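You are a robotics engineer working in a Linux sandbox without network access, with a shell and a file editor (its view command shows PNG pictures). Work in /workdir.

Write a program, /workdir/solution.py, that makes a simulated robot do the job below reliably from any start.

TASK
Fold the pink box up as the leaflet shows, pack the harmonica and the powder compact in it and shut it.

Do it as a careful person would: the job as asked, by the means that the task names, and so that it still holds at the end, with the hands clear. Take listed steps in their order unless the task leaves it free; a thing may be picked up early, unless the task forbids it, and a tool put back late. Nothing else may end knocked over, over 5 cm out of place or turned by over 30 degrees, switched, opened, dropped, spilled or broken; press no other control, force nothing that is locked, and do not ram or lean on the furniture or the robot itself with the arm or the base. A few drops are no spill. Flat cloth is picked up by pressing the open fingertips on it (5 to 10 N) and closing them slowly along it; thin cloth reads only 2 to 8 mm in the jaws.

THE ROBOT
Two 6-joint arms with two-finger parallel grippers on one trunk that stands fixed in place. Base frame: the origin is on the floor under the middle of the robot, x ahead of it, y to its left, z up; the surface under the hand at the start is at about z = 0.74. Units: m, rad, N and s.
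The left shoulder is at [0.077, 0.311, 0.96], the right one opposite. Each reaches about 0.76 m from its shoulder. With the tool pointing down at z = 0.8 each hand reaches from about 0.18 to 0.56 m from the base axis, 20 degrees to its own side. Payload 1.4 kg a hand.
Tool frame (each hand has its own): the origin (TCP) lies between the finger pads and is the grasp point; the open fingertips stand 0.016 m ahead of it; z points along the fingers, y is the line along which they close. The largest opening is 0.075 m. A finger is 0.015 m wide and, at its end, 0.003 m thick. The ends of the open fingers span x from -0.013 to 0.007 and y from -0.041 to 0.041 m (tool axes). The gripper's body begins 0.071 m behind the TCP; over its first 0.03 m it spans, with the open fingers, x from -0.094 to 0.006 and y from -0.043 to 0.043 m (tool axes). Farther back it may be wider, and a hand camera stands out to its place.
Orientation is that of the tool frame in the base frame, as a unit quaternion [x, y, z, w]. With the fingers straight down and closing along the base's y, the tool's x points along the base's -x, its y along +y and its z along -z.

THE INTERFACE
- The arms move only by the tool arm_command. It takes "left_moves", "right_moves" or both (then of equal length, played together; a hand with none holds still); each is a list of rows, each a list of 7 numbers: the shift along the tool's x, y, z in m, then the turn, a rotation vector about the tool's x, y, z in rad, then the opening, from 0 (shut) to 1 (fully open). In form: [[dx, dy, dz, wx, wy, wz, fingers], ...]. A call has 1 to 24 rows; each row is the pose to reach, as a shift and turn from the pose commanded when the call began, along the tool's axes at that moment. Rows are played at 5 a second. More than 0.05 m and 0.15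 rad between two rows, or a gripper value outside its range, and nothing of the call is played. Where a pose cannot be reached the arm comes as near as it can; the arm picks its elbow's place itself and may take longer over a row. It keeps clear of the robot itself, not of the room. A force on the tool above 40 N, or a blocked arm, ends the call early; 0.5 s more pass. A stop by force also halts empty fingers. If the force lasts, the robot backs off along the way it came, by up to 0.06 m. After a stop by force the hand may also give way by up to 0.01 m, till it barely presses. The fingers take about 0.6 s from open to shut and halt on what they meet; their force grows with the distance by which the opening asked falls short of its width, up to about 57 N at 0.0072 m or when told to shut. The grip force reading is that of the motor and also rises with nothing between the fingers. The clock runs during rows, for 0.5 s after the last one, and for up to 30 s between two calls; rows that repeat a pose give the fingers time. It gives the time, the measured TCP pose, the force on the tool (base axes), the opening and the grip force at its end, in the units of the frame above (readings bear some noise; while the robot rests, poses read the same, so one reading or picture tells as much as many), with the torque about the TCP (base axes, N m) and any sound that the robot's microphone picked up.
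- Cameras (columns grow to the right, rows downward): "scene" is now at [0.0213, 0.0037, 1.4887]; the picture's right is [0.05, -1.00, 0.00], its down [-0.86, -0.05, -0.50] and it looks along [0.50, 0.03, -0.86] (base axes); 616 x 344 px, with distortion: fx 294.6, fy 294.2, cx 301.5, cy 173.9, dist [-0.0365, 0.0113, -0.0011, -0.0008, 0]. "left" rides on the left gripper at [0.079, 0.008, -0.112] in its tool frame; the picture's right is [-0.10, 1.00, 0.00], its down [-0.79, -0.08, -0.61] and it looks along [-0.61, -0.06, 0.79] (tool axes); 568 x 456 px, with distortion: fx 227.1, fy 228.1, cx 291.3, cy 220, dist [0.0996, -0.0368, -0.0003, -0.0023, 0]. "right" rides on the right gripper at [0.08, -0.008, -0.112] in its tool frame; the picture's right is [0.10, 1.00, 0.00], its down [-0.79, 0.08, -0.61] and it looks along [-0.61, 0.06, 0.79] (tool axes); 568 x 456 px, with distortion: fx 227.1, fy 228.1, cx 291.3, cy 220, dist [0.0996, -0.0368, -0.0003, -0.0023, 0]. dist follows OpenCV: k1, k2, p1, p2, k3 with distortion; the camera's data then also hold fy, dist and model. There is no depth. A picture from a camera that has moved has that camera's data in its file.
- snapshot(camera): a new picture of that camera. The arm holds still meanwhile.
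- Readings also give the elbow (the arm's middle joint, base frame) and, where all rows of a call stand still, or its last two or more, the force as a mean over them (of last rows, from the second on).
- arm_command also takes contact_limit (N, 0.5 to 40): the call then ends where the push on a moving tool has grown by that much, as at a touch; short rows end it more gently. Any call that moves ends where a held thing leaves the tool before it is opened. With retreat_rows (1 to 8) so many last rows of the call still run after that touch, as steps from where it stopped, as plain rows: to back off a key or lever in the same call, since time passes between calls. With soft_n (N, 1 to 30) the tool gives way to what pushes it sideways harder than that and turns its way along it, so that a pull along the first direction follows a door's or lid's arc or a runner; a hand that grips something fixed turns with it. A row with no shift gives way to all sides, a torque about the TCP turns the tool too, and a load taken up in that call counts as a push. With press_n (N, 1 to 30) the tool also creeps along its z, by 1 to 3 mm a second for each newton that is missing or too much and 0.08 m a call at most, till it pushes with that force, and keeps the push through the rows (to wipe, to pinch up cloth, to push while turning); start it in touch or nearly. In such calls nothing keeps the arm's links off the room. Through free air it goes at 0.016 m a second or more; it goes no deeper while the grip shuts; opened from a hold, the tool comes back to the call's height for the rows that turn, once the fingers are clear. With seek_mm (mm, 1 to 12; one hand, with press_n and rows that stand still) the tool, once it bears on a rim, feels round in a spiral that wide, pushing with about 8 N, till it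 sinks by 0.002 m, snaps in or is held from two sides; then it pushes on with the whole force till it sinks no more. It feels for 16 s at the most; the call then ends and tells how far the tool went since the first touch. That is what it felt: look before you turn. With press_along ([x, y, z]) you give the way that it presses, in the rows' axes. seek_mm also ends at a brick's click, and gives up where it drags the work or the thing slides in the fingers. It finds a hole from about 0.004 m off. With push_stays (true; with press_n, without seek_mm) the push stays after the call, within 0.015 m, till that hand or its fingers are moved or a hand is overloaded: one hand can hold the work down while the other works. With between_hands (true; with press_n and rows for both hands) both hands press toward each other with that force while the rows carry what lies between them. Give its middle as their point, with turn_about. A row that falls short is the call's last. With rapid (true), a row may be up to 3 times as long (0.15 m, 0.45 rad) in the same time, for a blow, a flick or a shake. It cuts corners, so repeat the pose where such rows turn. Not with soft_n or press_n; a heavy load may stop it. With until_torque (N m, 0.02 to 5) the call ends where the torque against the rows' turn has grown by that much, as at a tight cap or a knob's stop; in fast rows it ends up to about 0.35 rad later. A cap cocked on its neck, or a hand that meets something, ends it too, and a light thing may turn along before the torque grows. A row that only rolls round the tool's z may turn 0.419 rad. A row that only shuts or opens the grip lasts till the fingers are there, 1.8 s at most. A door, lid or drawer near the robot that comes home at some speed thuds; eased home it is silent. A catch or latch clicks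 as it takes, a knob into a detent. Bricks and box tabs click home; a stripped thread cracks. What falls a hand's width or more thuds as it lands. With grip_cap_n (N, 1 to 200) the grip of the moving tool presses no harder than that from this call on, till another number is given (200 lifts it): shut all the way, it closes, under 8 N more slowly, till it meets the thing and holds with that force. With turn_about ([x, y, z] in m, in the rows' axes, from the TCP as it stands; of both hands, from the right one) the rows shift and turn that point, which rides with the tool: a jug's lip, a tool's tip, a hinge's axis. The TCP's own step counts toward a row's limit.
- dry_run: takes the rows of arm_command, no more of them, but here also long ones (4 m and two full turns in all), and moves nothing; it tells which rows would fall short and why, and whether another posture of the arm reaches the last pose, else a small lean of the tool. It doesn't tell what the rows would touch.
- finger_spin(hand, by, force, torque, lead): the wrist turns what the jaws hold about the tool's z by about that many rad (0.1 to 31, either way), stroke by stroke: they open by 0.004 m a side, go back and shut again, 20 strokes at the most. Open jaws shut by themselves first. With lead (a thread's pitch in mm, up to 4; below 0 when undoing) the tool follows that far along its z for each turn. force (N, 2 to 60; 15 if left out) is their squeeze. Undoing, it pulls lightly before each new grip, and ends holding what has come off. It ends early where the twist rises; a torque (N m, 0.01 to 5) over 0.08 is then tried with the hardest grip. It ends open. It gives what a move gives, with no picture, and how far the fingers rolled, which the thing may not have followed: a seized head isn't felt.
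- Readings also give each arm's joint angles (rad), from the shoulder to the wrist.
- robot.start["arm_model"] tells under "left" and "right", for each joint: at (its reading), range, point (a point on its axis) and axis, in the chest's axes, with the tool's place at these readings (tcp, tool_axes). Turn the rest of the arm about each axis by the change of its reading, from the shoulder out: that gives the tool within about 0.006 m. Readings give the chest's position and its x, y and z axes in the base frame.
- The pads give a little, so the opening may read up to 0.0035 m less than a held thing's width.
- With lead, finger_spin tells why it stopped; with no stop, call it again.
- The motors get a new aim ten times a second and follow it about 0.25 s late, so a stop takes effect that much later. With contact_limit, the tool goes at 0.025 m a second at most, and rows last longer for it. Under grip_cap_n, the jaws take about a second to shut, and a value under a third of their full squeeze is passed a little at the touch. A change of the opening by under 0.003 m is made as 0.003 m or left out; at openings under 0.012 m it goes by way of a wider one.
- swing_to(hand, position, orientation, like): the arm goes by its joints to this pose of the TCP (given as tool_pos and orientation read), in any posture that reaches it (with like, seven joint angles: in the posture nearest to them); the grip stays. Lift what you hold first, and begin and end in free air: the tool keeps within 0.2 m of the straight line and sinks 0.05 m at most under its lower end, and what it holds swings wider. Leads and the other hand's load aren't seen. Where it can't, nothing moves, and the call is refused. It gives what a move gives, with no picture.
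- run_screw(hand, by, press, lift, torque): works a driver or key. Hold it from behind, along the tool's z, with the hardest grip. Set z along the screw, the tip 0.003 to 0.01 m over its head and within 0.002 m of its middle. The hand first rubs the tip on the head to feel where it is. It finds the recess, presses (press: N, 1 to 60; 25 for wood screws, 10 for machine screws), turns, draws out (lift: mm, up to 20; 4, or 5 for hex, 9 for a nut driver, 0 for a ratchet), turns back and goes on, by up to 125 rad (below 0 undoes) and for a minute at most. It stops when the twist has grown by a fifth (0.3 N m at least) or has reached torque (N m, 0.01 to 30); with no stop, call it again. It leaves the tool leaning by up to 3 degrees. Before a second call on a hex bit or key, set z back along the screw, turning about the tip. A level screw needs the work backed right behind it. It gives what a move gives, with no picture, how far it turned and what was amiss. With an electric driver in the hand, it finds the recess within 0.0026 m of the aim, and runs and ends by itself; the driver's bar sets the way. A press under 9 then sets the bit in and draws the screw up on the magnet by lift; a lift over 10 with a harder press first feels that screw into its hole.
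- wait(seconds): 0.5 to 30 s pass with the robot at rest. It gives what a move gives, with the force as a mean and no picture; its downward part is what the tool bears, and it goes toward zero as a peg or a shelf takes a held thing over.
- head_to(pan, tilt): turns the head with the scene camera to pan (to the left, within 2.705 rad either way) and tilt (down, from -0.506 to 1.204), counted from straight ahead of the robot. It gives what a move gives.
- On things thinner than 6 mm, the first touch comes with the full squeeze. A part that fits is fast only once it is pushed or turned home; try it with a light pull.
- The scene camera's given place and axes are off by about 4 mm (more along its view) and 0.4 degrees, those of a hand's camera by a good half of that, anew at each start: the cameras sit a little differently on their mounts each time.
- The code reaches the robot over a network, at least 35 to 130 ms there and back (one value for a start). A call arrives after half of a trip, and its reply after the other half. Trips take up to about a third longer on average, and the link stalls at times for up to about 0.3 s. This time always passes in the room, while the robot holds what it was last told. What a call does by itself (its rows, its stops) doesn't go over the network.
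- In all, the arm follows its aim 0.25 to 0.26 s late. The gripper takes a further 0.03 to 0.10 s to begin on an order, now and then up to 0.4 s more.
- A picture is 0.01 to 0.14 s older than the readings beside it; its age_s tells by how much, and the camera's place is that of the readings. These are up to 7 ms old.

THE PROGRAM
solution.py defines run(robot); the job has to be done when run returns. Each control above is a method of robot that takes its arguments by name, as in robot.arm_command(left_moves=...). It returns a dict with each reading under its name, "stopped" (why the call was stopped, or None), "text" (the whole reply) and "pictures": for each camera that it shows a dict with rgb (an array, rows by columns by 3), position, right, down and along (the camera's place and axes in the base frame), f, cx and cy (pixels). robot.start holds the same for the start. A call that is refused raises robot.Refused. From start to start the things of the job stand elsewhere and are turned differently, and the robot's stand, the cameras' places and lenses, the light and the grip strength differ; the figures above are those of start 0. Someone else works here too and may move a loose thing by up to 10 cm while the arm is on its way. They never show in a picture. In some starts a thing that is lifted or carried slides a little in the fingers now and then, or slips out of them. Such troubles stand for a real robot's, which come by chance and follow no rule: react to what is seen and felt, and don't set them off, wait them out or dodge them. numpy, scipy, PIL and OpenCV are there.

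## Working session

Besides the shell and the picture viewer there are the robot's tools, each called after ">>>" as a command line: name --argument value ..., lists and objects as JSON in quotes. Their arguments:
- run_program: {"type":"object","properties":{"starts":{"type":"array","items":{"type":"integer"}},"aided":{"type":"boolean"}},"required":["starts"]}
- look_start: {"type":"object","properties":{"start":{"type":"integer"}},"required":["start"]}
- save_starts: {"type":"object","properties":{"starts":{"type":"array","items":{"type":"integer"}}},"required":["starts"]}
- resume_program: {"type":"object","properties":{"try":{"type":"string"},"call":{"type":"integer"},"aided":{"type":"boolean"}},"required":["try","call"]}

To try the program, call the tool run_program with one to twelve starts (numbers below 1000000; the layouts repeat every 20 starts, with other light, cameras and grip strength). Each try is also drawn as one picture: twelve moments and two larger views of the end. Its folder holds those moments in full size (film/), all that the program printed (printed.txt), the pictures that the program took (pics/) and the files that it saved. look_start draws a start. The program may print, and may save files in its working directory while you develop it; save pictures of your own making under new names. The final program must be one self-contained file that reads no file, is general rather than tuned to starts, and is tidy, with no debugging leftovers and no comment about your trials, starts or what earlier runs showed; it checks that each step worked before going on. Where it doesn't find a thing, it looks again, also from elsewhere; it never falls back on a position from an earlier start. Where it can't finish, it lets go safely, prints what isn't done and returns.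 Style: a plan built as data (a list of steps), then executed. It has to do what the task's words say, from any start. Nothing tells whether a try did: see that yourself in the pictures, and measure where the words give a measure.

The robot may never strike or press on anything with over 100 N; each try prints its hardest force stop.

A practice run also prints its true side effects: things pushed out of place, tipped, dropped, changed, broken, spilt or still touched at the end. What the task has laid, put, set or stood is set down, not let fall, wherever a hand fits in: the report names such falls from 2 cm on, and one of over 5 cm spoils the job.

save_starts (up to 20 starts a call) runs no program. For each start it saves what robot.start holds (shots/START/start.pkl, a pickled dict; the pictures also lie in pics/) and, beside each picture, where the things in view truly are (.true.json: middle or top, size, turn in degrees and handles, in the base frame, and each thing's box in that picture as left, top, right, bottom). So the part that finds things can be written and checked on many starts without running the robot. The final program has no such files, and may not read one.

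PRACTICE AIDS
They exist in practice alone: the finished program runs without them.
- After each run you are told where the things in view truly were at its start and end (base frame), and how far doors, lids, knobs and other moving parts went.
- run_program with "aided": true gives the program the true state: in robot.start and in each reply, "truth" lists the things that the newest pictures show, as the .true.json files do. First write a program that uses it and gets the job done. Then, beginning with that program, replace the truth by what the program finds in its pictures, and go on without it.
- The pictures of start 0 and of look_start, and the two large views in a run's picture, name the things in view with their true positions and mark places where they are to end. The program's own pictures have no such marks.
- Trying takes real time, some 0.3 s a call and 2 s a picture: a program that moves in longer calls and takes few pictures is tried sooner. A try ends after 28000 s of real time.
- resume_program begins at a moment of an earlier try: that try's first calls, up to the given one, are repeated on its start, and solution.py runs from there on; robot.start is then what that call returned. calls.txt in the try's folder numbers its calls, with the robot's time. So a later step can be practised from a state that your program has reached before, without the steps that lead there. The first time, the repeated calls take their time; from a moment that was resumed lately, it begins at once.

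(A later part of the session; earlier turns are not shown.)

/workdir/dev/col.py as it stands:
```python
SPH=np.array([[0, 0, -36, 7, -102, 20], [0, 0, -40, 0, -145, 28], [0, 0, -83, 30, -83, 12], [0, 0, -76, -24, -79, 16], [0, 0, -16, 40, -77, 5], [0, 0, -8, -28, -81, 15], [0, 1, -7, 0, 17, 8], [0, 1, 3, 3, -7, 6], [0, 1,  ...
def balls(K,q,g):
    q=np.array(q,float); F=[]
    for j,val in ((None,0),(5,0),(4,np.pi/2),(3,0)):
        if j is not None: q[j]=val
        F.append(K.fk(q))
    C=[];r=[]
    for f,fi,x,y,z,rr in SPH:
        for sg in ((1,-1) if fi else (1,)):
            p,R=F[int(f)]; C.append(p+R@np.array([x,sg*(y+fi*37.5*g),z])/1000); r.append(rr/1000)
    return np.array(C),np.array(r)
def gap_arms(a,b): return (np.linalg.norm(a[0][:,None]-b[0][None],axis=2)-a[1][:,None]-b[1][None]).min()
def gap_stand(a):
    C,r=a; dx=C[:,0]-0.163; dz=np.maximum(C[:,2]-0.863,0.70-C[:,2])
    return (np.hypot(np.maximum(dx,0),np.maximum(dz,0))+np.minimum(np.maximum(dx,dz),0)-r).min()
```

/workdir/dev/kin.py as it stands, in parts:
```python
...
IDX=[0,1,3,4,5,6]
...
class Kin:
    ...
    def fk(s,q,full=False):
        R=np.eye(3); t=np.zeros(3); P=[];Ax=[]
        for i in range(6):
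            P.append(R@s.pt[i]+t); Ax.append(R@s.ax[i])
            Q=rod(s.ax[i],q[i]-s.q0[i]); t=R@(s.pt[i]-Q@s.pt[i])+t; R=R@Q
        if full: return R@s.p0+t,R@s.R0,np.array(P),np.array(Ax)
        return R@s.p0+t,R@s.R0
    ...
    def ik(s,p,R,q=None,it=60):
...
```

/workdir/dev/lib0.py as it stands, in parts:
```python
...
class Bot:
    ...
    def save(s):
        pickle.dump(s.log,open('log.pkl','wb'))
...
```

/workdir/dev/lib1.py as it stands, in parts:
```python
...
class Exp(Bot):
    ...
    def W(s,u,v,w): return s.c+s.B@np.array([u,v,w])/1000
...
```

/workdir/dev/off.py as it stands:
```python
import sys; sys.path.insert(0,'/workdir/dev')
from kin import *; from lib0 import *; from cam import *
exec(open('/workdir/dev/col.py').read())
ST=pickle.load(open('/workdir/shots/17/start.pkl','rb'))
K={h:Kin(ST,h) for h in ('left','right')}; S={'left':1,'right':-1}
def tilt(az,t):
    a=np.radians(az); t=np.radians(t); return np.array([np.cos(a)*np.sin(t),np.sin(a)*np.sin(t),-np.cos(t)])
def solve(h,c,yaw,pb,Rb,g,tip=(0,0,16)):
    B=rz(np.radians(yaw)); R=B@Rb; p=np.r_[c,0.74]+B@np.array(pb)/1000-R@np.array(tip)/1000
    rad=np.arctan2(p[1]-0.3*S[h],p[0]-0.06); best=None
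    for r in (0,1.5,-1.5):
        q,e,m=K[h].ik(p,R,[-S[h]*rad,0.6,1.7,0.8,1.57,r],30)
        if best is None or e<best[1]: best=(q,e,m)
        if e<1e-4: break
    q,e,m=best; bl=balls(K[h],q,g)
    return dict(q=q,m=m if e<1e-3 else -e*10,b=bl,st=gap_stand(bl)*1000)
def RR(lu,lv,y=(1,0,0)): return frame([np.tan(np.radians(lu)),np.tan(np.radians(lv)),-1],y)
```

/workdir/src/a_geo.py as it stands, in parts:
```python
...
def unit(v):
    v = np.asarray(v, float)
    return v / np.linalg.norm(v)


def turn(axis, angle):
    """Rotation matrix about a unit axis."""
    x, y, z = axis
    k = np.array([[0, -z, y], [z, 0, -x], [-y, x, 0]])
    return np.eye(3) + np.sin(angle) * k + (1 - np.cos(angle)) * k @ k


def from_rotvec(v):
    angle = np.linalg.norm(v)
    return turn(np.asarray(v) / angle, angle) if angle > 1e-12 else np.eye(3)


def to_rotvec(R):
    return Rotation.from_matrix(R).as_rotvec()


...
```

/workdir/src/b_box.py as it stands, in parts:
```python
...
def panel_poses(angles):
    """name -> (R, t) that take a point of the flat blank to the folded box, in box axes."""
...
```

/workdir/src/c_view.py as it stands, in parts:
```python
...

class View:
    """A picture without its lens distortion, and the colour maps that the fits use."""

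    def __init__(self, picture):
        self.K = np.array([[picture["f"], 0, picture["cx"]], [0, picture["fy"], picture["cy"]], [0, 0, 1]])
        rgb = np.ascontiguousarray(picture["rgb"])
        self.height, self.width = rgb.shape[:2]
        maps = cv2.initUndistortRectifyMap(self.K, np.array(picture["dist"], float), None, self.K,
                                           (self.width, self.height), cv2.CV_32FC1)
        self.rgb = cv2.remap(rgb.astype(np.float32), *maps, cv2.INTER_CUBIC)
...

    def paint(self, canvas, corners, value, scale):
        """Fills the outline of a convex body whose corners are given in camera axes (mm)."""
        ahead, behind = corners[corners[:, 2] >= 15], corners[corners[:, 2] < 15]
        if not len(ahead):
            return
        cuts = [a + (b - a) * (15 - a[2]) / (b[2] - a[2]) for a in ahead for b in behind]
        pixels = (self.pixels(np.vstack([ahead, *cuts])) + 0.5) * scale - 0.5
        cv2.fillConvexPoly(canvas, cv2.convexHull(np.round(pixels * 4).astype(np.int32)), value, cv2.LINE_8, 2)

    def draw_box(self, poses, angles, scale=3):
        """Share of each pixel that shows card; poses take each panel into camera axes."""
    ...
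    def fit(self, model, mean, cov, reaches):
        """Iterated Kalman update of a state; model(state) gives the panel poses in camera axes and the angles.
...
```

View /workdir/v/leaf.png

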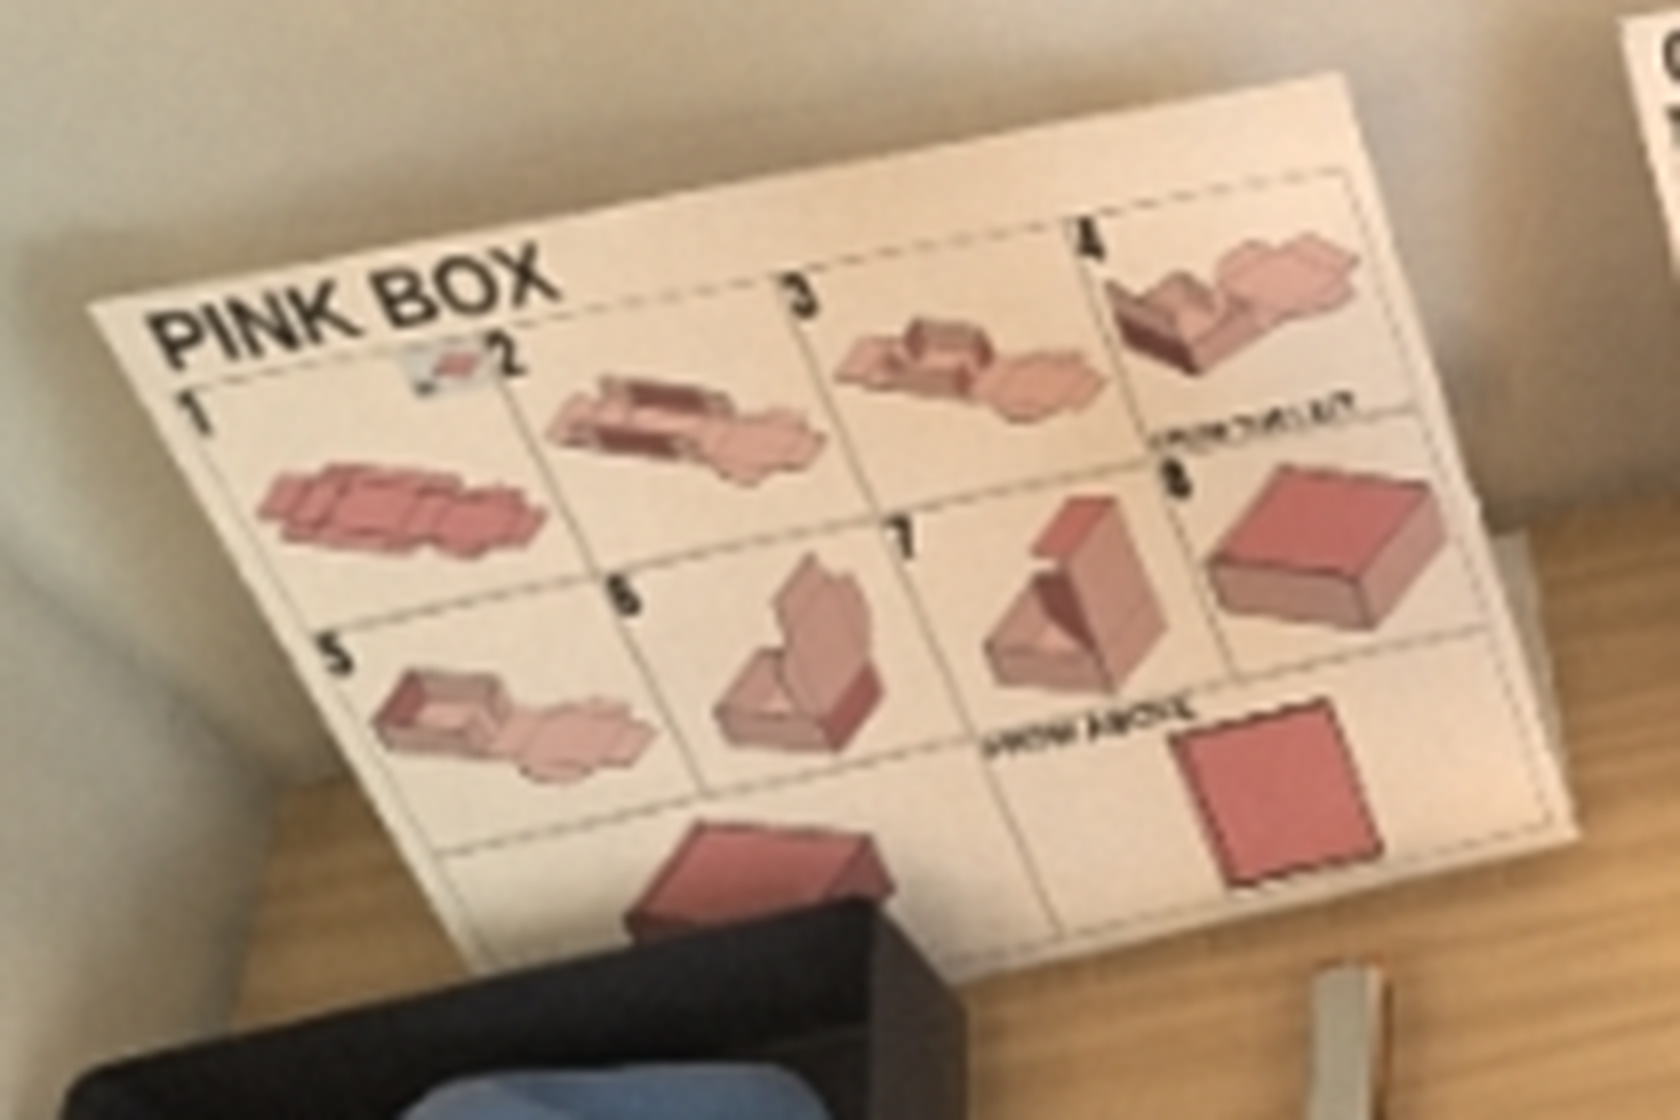

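```bash
cd /workdir && cat /tmp/a9.py; cat /tmp/a8.py | head -50; python3 -c "
import json
t=json.load(open('shots/17/pics/000_scene.true.json'))
for x in t['things']:
    if 'pink' in x['name'] or 'goal' in x['name']: print({k:v for k,v in x.items() if k not in ('box','moves')})
"
```

```text
import sys,time,pickle
exec(open('/workdir/dev/off.py').read())
for f in ('a_geo','b_box','c_view'): exec(open(f'/workdir/src/{f}.py').read())
from PIL import Image
rows=[]
for run in ('021_start14','021_start17'):
  L=pickle.load(open(f'/workdir/runs/{run}/log.pkl','rb')); out=pickle.load(open(f'/tmp/cal_{run}.pkl','rb')); ims=[]
  for h in K:
    Vs=[View(L[d['i']]['pictures'][h]) for d in out[h][:12]]; im=np.median([V.rgb for V in Vs],0); d=out[h][0]; print(d['tm']*1000)
    for s in (-1,1):
        P=np.array([[6,s*37.5,16],[6,s*40.5,16],[-6,s*37.5,16],[-6,s*40.5,16],[6,s*37.5,0],[6,s*37.5,-20]]); px=Vs[0].pixels((P-d['tm']*1000)@d['Rm']); c=px[0].round().astype(int)
        cr=cv2.resize(im[c[1]-15:c[1]+35,c[0]-20:c[0]+20].clip(0,255).astype(np.uint8),None,fx=8,fy=8,interpolation=cv2.INTER_CUBIC)
        for x,y in (px-c+[20.5,15.5])*8: cv2.circle(cr,(int(x),int(y)),3,(0,255,0),-1)
        ims.append(cr)
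  rows.append(np.hstack(ims))
Image.fromarray(np.vstack(rows)).save('/workdir/v/a.png')
exec(open('/tmp/a6.py').read().split("for run in")[0])
sk=lambda v:np.cross(np.eye(3),v)
for run in ('021_start14','021_start17'):
  out=pickle.load(open(f'/tmp/cal_{run}.pkl','rb'))
  for h in K:
    D=out[h][:37]; Kk=K[h]
    for model in (('base',),('links',),('base','lag'),('links','lag'),('links','lag','grav'),('base','tilt','lag'),('base','tilt','links','lag','grav')):
        X=[];Y=[];JJ=[]
        for d in D:
            p,R,P,Ax=Kk.fk(d['q'],True); J=Kk.jac(d['q']); Ji=np.linalg.inv(J); r=R@d['tm']
            M=Ji@np.block([[R,sk(r)@R],[0*R,R]]); Bx=Ji@np.c_[np.eye(6)[:,:3],np.r_[np.cross([0,0,1],p-[0.35,0.03,0]),0,0,1]]
            ex=[]
            if 'tilt' in model: ex.append(Ji@np.vstack([-sk(p-P[0]),np.eye(3)])[:,:2])
            if 'links' in model: ex.append(Ji@np.vstack([np.array([unit(P[2]-P[1]),unit(P[3]-P[2]),unit(P[4]-P[3])]).T,np.zeros((3,3))]))
            A=np.hstack([np.eye(6),M,Bx]+ex+[f for n in model if n in('lag','grav') for f in feats(n,d,Kk)]); W=np.linalg.cholesky(np.linalg.inv(np.linalg.inv(d['I']+np.eye(6))+np.eye(6)*0.0005**2)).T
            X.append(W@A); Y.append(W@d['dq']); JJ.append((J,A,d['dq']))
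        X=np.vstack(X); Y=np.hstack(Y); sig=np.r_[[.1]*6,[.01]*3,[.0045]*3,[.02 if 'base' in model else 0.0005]*3,0.005,[.1]*(X.shape[1]-16)]
        co=np.linalg.solve(X.T@X+np.diag(sig**-2),X.T@Y); e=np.array([J@(y-A@co) for J,A,y in JJ])
        print(run[-2:],h[0],'+'.join(model),'chi %.2f'%np.sqrt(np.mean((Y-X@co)**2)),np.median(abs(e[:,:3]),0)*1500,'%.2f'%(np.degrees(np.median(abs(e[:,3:])))*1.5), *([np.degrees(co[:6]),(co[6:9]*1000).round(1),(co[12:15]*1000).round(1),(co[16:19]*1000).round(1)] if len(model)==2 else []))
{'name': 'pink box', 'centre': [0.337, 0.015, 0.741], 'size': [0.163, 0.153, 0.003], 'yaw': 13.0, 'tilt': 0, 'foot_top_z': [0.74, 0.743]}
{'name': 'pink box inside', 'top': [0.336, 0.017, 0.743], 'size': [0.136, 0.116], 'yaw': 13.0}
{'name': 'pink box lid flap', 'centre': [0.271, 0.312, 0.741], 'handles': [[0.267, 0.329, 0.741]], 'axis': [0.98, 0.22, 0.0], 'pivot': [0.276, 0.287, 0.741], 'now': 0.0, 'shut_open': [90.0, 0.0]}
{'name': 'pink box lid', 'centre': [0.292, 0.218, 0.741], 'axis': [0.98, 0.22, 0.0], 'pivot': [0.307, 0.148, 0.741], 'now': 0.0, 'shut_open': [90.0, 0.0]}
```

```bash
cd /workdir && export OMP_NUM_THREADS=1 && python3 - <<'E'
exec(open('/workdir/dev/off.py').read())
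for run in ('021_start14','021_start17'):
    L=pickle.load(open(f'runs/{run}/log.pkl','rb'))
    for h in K:
        k=Kin(L[0],h); e=[]; lag=[]; prev=None
        for o in L[1:]:
            if h+'_tool_pos' not in o: continue
            q=np.array(o[h+'_joint angles'])[IDX]; p,R=k.fk(q)
            e.append(np.r_[(p-o[h+'_tool_pos'])*1000,np.degrees(Rot.from_matrix(R@Rot.from_quat(o[h+'_orientation']).as_matrix().T).as_rotvec())])
            if h+'_moves' in o['_call'][1] and p[2]>0.79:
                qc=k.ik(*o['_cmd'][h],q)[0]
                if prev is not None: lag.append(np.r_[qc-q,qc-prev])
                prev=qc
        e=np.array(e); print(run,h,abs(e).max(0).round(2))
        lag=np.array(lag)
        print('  +',[ (round(np.median(lag[lag[:,6+j]>0.1,j])*1000,1),round(np.std(lag[lag[:,6+j]>0.1,j])*1000,1)) for j in range(6)])
        print('  -',[ (round(np.median(lag[lag[:,6+j]<-0.1,j])*1000,1),round(np.std(lag[lag[:,6+j]<-0.1,j])*1000,1)) for j in range(6)])
print(L[2]['text'][:900])
E
python3 /tmp/a9.py
```

```text
021_start14 left [0.6  0.64 0.73 0.16 0.13 0.13]
  + [(np.float64(2.6), np.float64(1.3)), (np.float64(13.3), np.float64(2.9)), (np.float64(3.0), np.float64(4.3)), (np.float64(4.4), np.float64(3.7)), (np.float64(7.7), np.float64(2.4)), (np.float64(5.7), np.float64(2.2))]
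  - [(np.float64(-4.2), np.float64(1.9)), (np.float64(-10.5), np.float64(3.0)), (np.float64(-9.8), np.float64(3.9)), (np.float64(-2.5), np.float64(3.7)), (np.float64(-8.7), np.float64(1.9)), (np.float64(-4.6), np.float64(3.0))]
021_start14 right [0.76 0.81 0.59 0.21 0.17 0.17]
  + [(np.float64(1.7), np.float64(1.1)), (np.float64(15.1), np.float64(4.2)), (np.float64(3.1), np.float64(6.2)), (np.float64(6.4), np.float64(3.7)), (np.float64(8.2), np.float64(2.8)), (np.float64(4.4), np.float64(3.0))]
  - [(np.float64(-4.3), np.float64(1.0)), (np.float64(-13.1), np.float64(4.0)), (np.float64(-13.2), np.float64(7.6)), (np.float64(-4.4), np.float64(3.9)), (np.float64(-6.0), np.float64(2.0)), (np.float64(-6.2), np.float64(2.3))]
021_start17 left [0.92 0.71 0.72 0.19 0.16 0.18]
  + [(np.float64(2.7), np.float64(1.1)), (np.float64(10.1), np.float64(2.8)), (np.float64(3.7), np.float64(5.5)), (np.float64(6.6), np.float64(2.7)), (np.float64(4.3), np.float64(2.6)), (np.float64(5.5), np.float64(3.0))]
  - [(np.float64(-5.0), np.float64(2.0)), (np.float64(-11.4), np.float64(3.4)), (np.float64(-7.4), np.float64(2.7)), (np.float64(-4.5), np.float64(2.9)), (np.float64(-7.1), np.float64(2.4)), (np.float64(-6.5), np.float64(1.9))]
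021_start17 right [0.61 0.68 0.78 0.17 0.18 0.15]
  + [(np.float64(2.0), np.float64(1.6)), (np.float64(10.6), np.float64(3.5)), (np.float64(6.0), np.float64(3.6)), (np.float64(3.4), np.float64(3.1)), (np.float64(4.1), np.float64(2.1)), (np.float64(3.5), np.float64(2.4))]
  - [(np.float64(-3.5), np.float64(2.3)), (np.float64(-13.8), np.float64(3.0)), (np.float64(-5.8), np.float64(5.6)), (np.float64(-4.0), np.float64(2.9)), (np.float64(-6.7), np.float64(1.5)), (np.float64(-6.1), np.float64(2.7))]
clock: 3.8
left_tool_pos: [0.353, 0.1958, 0.8124]
left_orientation: [0.295, 0.945, 0.005, -0.138]
left_force: [-3.9, 1.2, 0.0]
left_wrist_torque: [0.01, 0.0, -0.01]
left_finger_gap: 0.0751
left_grip_force: 0.1
left_joint angles: [0.37, 0.738, 0.0, 1.585, 1.096, 1.562, -0.237]
left_elbow: [0.2441, 0.2277, 1.1551]
right_tool_pos: [0.2996, -0.3604, 0.9708]
right_orientation: [-0.002, 1.0, -0.003, 0.001]
right_force: [1.6, -0.5, 1.5]
right_wrist_torque: [0.05, 0.02, 0.05]
right_finger_gap: 0.0751
right_grip_force: 0.1
right_joint angles: [-0.206, 0.066, 0.0, 1.794, 1.279, 1.576, -0.209]
right_elbow: [0.0972, -0.3079, 1.2231]
left joints allow a turn about the tool's z of: [1.745, -2.269]
chest position: [0.0, 0.0001, 0.9599]
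chest axes: [[1.0, 0.0, 0.0], [0.0, 1.0, 0.0], [0.0, 0.0, 1.0]]
head pan, tilt: [0.136, 1.04]
[  79.9363    7.7073 -112.4733]
[  80.1711   -7.3333 -111.8079]
[  79.4395    7.7272 -112.1659]
[  79.6005   -7.8311 -111.4189]
```

View /workdir/v/a.png

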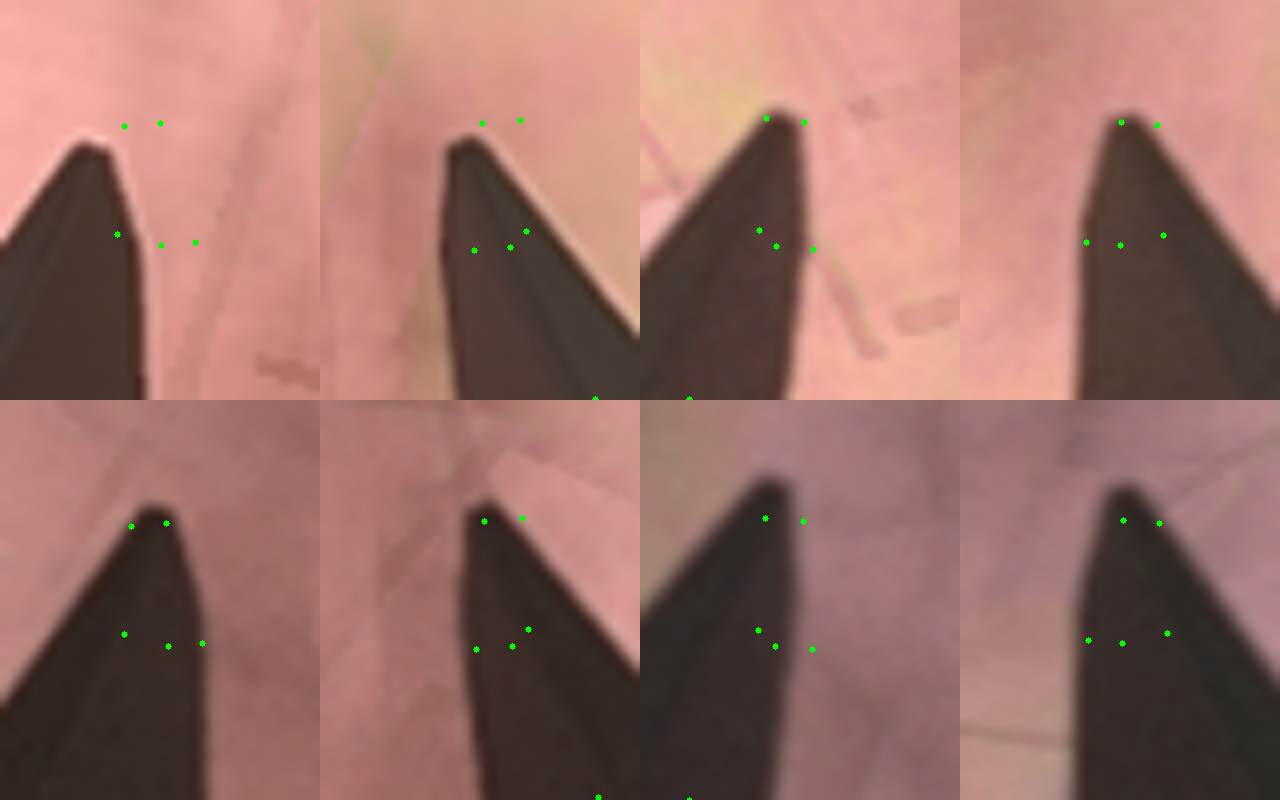

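```bash
cd /workdir && cat > src/d_arm.py <<'E'

# ---------------------------------------------------------------- the arms

JOINTS = [0, 1, 3, 4, 5, 6]
STIFFNESS = np.array([80.0, 80.0, 80.0, 10.0, 10.0, 10.0])
FRICTION_LAG = np.array([0.003, 0.012, 0.006, 0.0045, 0.0065, 0.005])
NO_FLAW = np.zeros(11)


class Arm:
    """Kinematics of one arm. A flaw holds its joints' offsets, and the shift and tilt of its foot."""

    def __init__(self, start, hand):
        model = start["arm_model"][hand]
        chest, axes = np.array(start["chest position"]), np.array(start["chest axes"]).T
        self.zero = np.array(model["at"])[JOINTS]
        self.low, self.high = np.array(model["range"])[JOINTS].T
        self.points = np.array(model["point"])[JOINTS] @ axes.T + chest
        self.axes = [unit(axes @ model["axis"][j]) for j in JOINTS]
        self.tool = (Rotation.from_matrix(axes @ np.array(model["tool_axes"]).T).as_matrix(),
                     axes @ model["tcp"] + chest)

    def chain(self, q):
        """Tool axes, tool place and Jacobian at the joint angles q."""
        R, t, points, axes = np.eye(3), np.zeros(3), [], []
        for point, axis, angle in zip(self.points, self.axes, q - self.zero):
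            points.append(R @ point + t)
            axes.append(R @ axis)
            R = R @ turn(axis, angle)
            t = points[-1] - R @ point
        place, axes = R @ self.tool[1] + t, np.array(axes)
        return R @ self.tool[0], place, np.vstack([np.cross(axes, place - points).T, axes.T])

    def pose(self, q, flaw=NO_FLAW):
        R, place, _ = self.chain(q + flaw[:6])
        tilt = from_rotvec([*flaw[9:11], 0])
        return tilt @ R, self.points[0] + tilt @ (place - self.points[0]) + flaw[6:9]

    def solve(self, R, place, seed, flaw=NO_FLAW):
        """Joint readings that put the tool there, or as near as they can, and the miss in m."""
        tilt = from_rotvec([*flaw[9:11], 0])
        R, place = tilt.T @ R, self.points[0] + tilt.T @ (place - flaw[6:9] - self.points[0])
        q, weight = np.array(seed, float), np.array([1, 1, 1, 0.1, 0.1, 0.1])
        for _ in range(40):
            now, at, jacobian = self.chain(q + flaw[:6])
            miss = weight * np.r_[place - at, to_rotvec(R @ now.T)]
            jacobian = weight[:, None] * jacobian
            pull = jacobian.T @ miss
            jacobian[:, ((q <= self.low + 0.03) & (pull < 0)) | ((q >= self.high - 0.03) & (pull > 0))] = 0
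            step = np.linalg.solve(jacobian.T @ jacobian + 1e-4 * np.eye(6), jacobian.T @ miss)
            if abs(step).max() < 1e-4:
                break
            q = np.clip(q + step * min(1, 0.4 / abs(step).max()), self.low + 0.03, self.high - 0.03)
        return q, np.linalg.norm(miss)

    def solve_afresh(self, R, place, flaw=NO_FLAW):
        ahead = place - self.points[0]
        heading = -np.arctan2(ahead[1], ahead[0])
        return min((self.solve(R, place, [heading, 0.6, 1.7, 0.8, 1.57, roll], flaw) for roll in (-1.2, 1.2)),
                   key=lambda found: found[1])
E
cat > src/e_belief.py <<'E'

# ---------------------------------------------------------------- what the robot believes

def state_layout():
    """Name -> slice of the estimated state, and each part's first uncertainty (m, rad; folds in degrees)."""
    flaw = np.r_[np.radians([1.5, 2.5, 2.5, 2.5, 2, 2]), [0.007] * 3, np.radians([0.5, 0.5])]
    parts = {"box": [0.02, 0.02, 0.1], "folds": [0.01] * len(CREASES), "slack": np.radians([0.15] * 6),
             "left": flaw, "right": flaw,
             "left camera": [0.002, 0.002, 0.005] + [0.005] * 3,
             "right camera": [0.002, 0.002, 0.005] + [0.005] * 3,
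             "scene camera": [0.004, 0.004, 0.008] + [0.007] * 3}
    ends = np.cumsum([len(part) for part in parts.values()])
    return ({name: slice(end - len(part), end) for (name, part), end in zip(parts.items(), ends)},
            np.concatenate(list(parts.values())))


PART, FIRST_SIGMA = state_layout()
FOLD = {name: PART["folds"].start + i for i, name in enumerate(CREASES)}


class Belief:
    """A Gaussian estimate of the box's place and folds, and of the errors of the arms and cameras."""

    def __init__(self, start):
        self.arms = {hand: Arm(start, hand) for hand in HANDS}
        self.mean, self.cov = np.zeros(len(FIRST_SIGMA)), np.diag(FIRST_SIGMA ** 2)
        self.mounts = {}
        for hand in HANDS:
            R = Rotation.from_quat(start[hand + "_orientation"]).as_matrix()
            axes, place = View(start["pictures"][hand]).place
            self.mounts[hand] = (R.T @ axes, R.T @ (place - start[hand + "_tool_pos"]))

    def flaw(self, hand):
        return self.mean[PART[hand]]

    def box(self, state=None):
        x, y, yaw = (self.mean if state is None else state)[PART["box"]]
        return turn(UP, yaw), np.array([x, y, TABLE])

    def angles(self, state=None):
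        return dict(zip(CREASES, (self.mean if state is None else state)[PART["folds"]]))

    def reset(self, index, value, sigma):
        """Forgets what was known about a part of the state."""
        self.mean[index] = value
        self.cov[index, :] = 0
        self.cov[:, index] = 0
        self.loosen(index, sigma)

    def loosen(self, index, sigma):
        index = np.arange(len(self.mean))[index]
        self.cov[index, index] += np.square(sigma)

    def mounted(self, camera, place, state):
        """A camera's axes and place, corrected for how it sits on its mount."""
        error = state[PART[camera + " camera"]]
        return place[0] @ from_rotvec(error[3:]), place[1] + place[0] @ error[:3]

    def camera(self, camera, view, q, state):
        """Where the camera truly was, in the base frame, when it took the view."""
        if camera == "scene":
            return self.mounted(camera, view.place, state)
        R, place = self.arms[camera].pose(q + state[PART["slack"]], state[PART[camera]])
        axes, offset = self.mounted(camera, self.mounts[camera], state)
        return R @ axes, place + R @ offset

    def model(self, camera, view, q):
        def in_camera(state):
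            axes, place = self.camera(camera, view, q, state)
            B, centre = self.box(state)
            R, t = axes.T @ B, axes.T @ (centre - place) * 1000
            angles = self.angles(state)
            return {name: (R @ r, R @ s + t) for name, (r, s) in panel_poses(angles).items()}, angles
        return in_camera

    def see(self, camera, view, q, widest):
        """Takes in a view of the box, if enough of its outline agrees. Returns the agreeing edge samples."""
        self.reset(PART["slack"], 0, FIRST_SIGMA[PART["slack"]])
        reaches = [reach for reach in (32, 24, 16, 10, 6, 4, 3, 3) if reach <= widest]
        mean, cov, agree, sought = view.fit(self.model(camera, view, q), self.mean, self.cov, reaches)
        self.quality = (len(agree), sought)
        if len(agree) < max(25, 0.3 * sought):
            return agree[:0]
        self.mean, self.cov = mean, cov
        return agree

    def see_fingertips(self, hand, views):
        """Corrects a hand camera's mount by where the open fingertips show in its pictures."""
        bright = np.median([view.bright for view in views], 0).astype(np.float32)
        for side in (-1, 1):
            def pixel(state):
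                axes, offset = self.mounted(hand, self.mounts[hand], state)
                return views[0].pixels((np.array([6, side * 38.6, 16]) - offset * 1000) @ axes)

            found = dark_tip(bright, pixel(self.mean))
            if found is not None:
                steps = 1e-3 * FIRST_SIGMA
                slope = np.array([pixel(self.mean + e) - pixel(self.mean) for e in np.diag(steps)]).T / steps
                gain = self.cov @ slope.T @ np.linalg.inv(slope @ self.cov @ slope.T + 0.4 ** 2 * np.eye(2))
                self.mean = self.mean + gain @ (found - pixel(self.mean))
                self.cov = self.cov - gain @ slope @ self.cov

    def search_box(self, view):
        """Seeks the box all over the table in a scene picture, by its silhouette. True if it is there."""
        place = self.camera("scene", view, None, self.mean)
        signs = view.from_above(view.card_or_wood(), place)
        state, best = self.mean.copy(), (0, None)
        model = self.model("scene", view, None)
        for turns in (np.arange(-np.pi, np.pi, 0.12), np.arange(-0.1, 0.11, 0.025)):
            state[PART["box"]] = centre = (0.38, 0, 0) if best[1] is None else best[1]
            best = (0, None)
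            for yaw in centre[2] + turns:
                state[PART["box"].stop - 1] = yaw
                shape = (view.from_above(view.draw_box(*model(state), scale=1)[0], place) > 0.5).astype(np.uint8)
                pattern = 2.0 * shape - cv2.dilate(shape, np.ones((9, 9)))
                scores = cv2.matchTemplate(np.pad(signs, 70), pattern.astype(np.float32), cv2.TM_CCORR)
                shift = (np.array(np.unravel_index(scores.argmax(), scores.shape)) - 70) * MAP_CELL
                score = scores.max() / max(abs(pattern).sum(), 1)
                if score > best[0]:
                    best = (score, (*(centre[:2] + shift), yaw))
            if best[0] < 0.35:
                return False
        self.reset(PART["box"], best[1], FIRST_SIGMA[PART["box"]])
        return True
E
python3 - <<'E'
s=open('/workdir/src/c_view.py').read()
s=s.replace('''class View:
    """A picture''','''MAP_CELL = 0.004
MAP_POINTS = np.dstack([*np.mgrid[0.0:0.8:MAP_CELL, -0.6:0.6:MAP_CELL], np.full((200, 300), TABLE)])


def dark_tip(bright, near, half=14, zoom=8):
    """The pixel of the top of a dark wedge that rises from below to about the pixel `near`, or None."""
    size = 2 * half + 1
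    patch = cv2.resize(cv2.getRectSubPix(bright, (size, size), tuple(map(float, near))), None,
                       fx=zoom, fy=zoom, interpolation=cv2.INTER_CUBIC)
    dark, light = np.percentile(patch, 3), np.median(patch[:half * zoom])
    _, labels, stats, _ = cv2.connectedComponentsWithStats((patch < (dark + light) / 2).astype(np.uint8))
    if light < 1.4 * dark or len(stats) < 2:
        return None
    rows, columns = np.nonzero(labels == 1 + stats[1:, cv2.CC_STAT_AREA].argmax())
    top = columns[rows < rows.min() + 1.5 * zoom]
    if rows.min() == 0 or np.ptp(top) > 8 * zoom:
        return None
    return near + (np.array([top.mean() + 0.5, rows.min()]) / zoom - size / 2)


class View:
    """A picture''')
s=s.replace('''    def paint(self''','''    def from_above(self, image, place):
        """An image laid on the table's plane, as a map of MAP_POINTS; place is the camera's."""
        pixels = self.pixels((MAP_POINTS - place[1]) @ place[0]).astype(np.float32)
        return cv2.remap(image.astype(np.float32), pixels, None, cv2.INTER_LINEAR)

    def card_or_wood(self):
        """1 where the picture shows pink card, -1 where it shows the table, else 0."""
        redness = self.pink / (3 * self.bright + 30)
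        card = (redness > 0.075) & (self.yellow < 0.16)
        wood = (redness < 0.04) & (self.yellow > 0.16)
        return (card.astype(np.float32) - wood) * self.inside

    def paint(self''')
open('/workdir/src/c_view.py','w').write(s)
E
cat > dev/load.py <<'E'
import sys,glob,pickle,json,time,os
for f in sorted(glob.glob('/workdir/src/*.py')): exec(compile(open(f).read(),f,'exec'))
from PIL import Image
np.set_printoptions(precision=4, suppress=True, linewidth=200,legacy='1.25')
def start(n):
    s=pickle.load(open(f'/workdir/shots/{n}/start.pkl','rb')); s['truth']=json.load(open(f'/workdir/shots/{n}/pics/000_scene.true.json'))['things']; return s
def thing(o,name): return next((t for t in o['truth'] if t['name']==name),None)
def grid(ims,c,path='/workdir/v/a.png',scale=1):
    h=max(i.shape[0] for i in ims); w=max(i.shape[1] for i in ims); W=np.zeros((h*((len(ims)+c-1)//c),w*c,3),np.uint8)
    for k,i in enumerate(ims): W[h*(k//c):h*(k//c)+i.shape[0],w*(k%c):w*(k%c)+i.shape[1]]=i.clip(0,255)
    Image.fromarray(cv2.resize(W,None,fx=scale,fy=scale,interpolation=cv2.INTER_AREA if scale<1 else cv2.INTER_CUBIC)).save(path)
def overlay(V,poses,ang,agree):
    im=V.rgb.clip(0,255).astype(np.uint8).copy(); R,t=(np.array([p[i] for p in poses.values()])[EDGE_PANEL[agree]] for i in (0,1))
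    cov=V.draw_box(poses,ang)[0]; im[cv2.Canny((cov*255).astype(np.uint8),50,150)>0]=(0,0,255)
    for x,y in V.pixels(np.einsum('nij,nj->ni',R,EDGE_POINT[agree])+t): cv2.circle(im,(int(round(x)),int(round(y))),1,(0,255,0),-1)
    return im
E
OMP_NUM_THREADS=1 python3 - <<'E'
exec(open('/workdir/dev/load.py').read())
ims=[]
for n in range(20):
    s=start(n); b=Belief(s); V=View(s['pictures']['scene']); t0=time.time(); ok=b.search_box(V); t=thing(s,'pink box'); tr=np.r_[t['centre'][:2],np.radians(t['yaw'])]
    e0=(b.mean[:3]-tr)*[1000,1000,57.3]; t1=time.time(); ag=b.see('scene',V,None,6); e1=(b.mean[:3]-tr)*[1000,1000,57.3]
    sg=V.card_or_wood(); px=V.rgb[sg>0]
    print(n,ok,e0.round(1),e1.round(1),b.quality,round(t1-t0,1),round(time.time()-t1,1))
    im=V.rgb.copy(); im[sg>0]=(255,0,255); im[sg<0]=(255,255,0); ims.append(im[40:,60:560])
grid(ims,4,scale=0.8)
E
```

```text
0 True [-5.  7.  0.] [-3.4  5.2 -0.1] (388, 593) 0.3 0.1
1 True [-5.  -2.  -0.1] [-2.7 -3.6  0.1] (542, 568) 0.3 0.1
2 True [ 1. -5.  1.] [ 2.5 -7.   0.4] (454, 566) 0.3 0.1
3 True [-7.   4.  -0.1] [-4.9  1.9 -0.2] (549, 592) 0.3 0.1
4 True [9.  6.  0.4] [5.4 2.3 0. ] (492, 556) 0.3 0.1
5 True [12.  -7.  -0.7] [ 6.9 -9.6 -0.3] (399, 601) 0.3 0.1
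6 True [-1.   1.   0.3] [-1.8 -1.7  0.5] (421, 605) 0.3 0.1
7 True [ 3.  -4.  -0.9] [-0.2 -4.9 -0.6] (439, 564) 0.3 0.1
8 True [ 0.   6.  -0.7] [ 0.7  0.8 -0.3] (472, 575) 0.3 0.1
9 True [5.  3.  0.2] [ 4.  -0.8 -0.4] (477, 580) 0.3 0.1
10 True [-3.  -6.   0.7] [-0.4 -4.8  0.2] (406, 571) 0.3 0.1
11 True [-6.   2.   0.9] [-6.7  1.1  0.3] (458, 592) 0.3 0.1
12 True [ 7.  -3.   0.1] [ 4.9 -3.1  0.7] (536, 617) 0.3 0.1
13 True [ 3.  -2.   0.5] [ 0.2 -2.6 -0.1] (608, 626) 0.3 0.1
14 True [-9.   6.  -1.4] [-7.6  3.4 -0.9] (407, 633) 0.3 0.1
15 True [ 2.  -5.   0.1] [ 0.3 -7.  -0.2] (526, 611) 0.3 0.1
16 True [5.  1.  0.4] [ 2.9 -0.9 -0.1] (562, 574) 0.3 0.1
17 True [-5.   1.  -0.5] [-1.3 -1.  -0.4] (493, 601) 0.3 0.1
18 True [8.  0.  0.5] [ 8.3 -0.9  0.6] (464, 576) 0.3 0.1
19 True [1.  2.  0.3] [ 4.7 -0.7  0.2] (428, 605) 0.3 0.1
```

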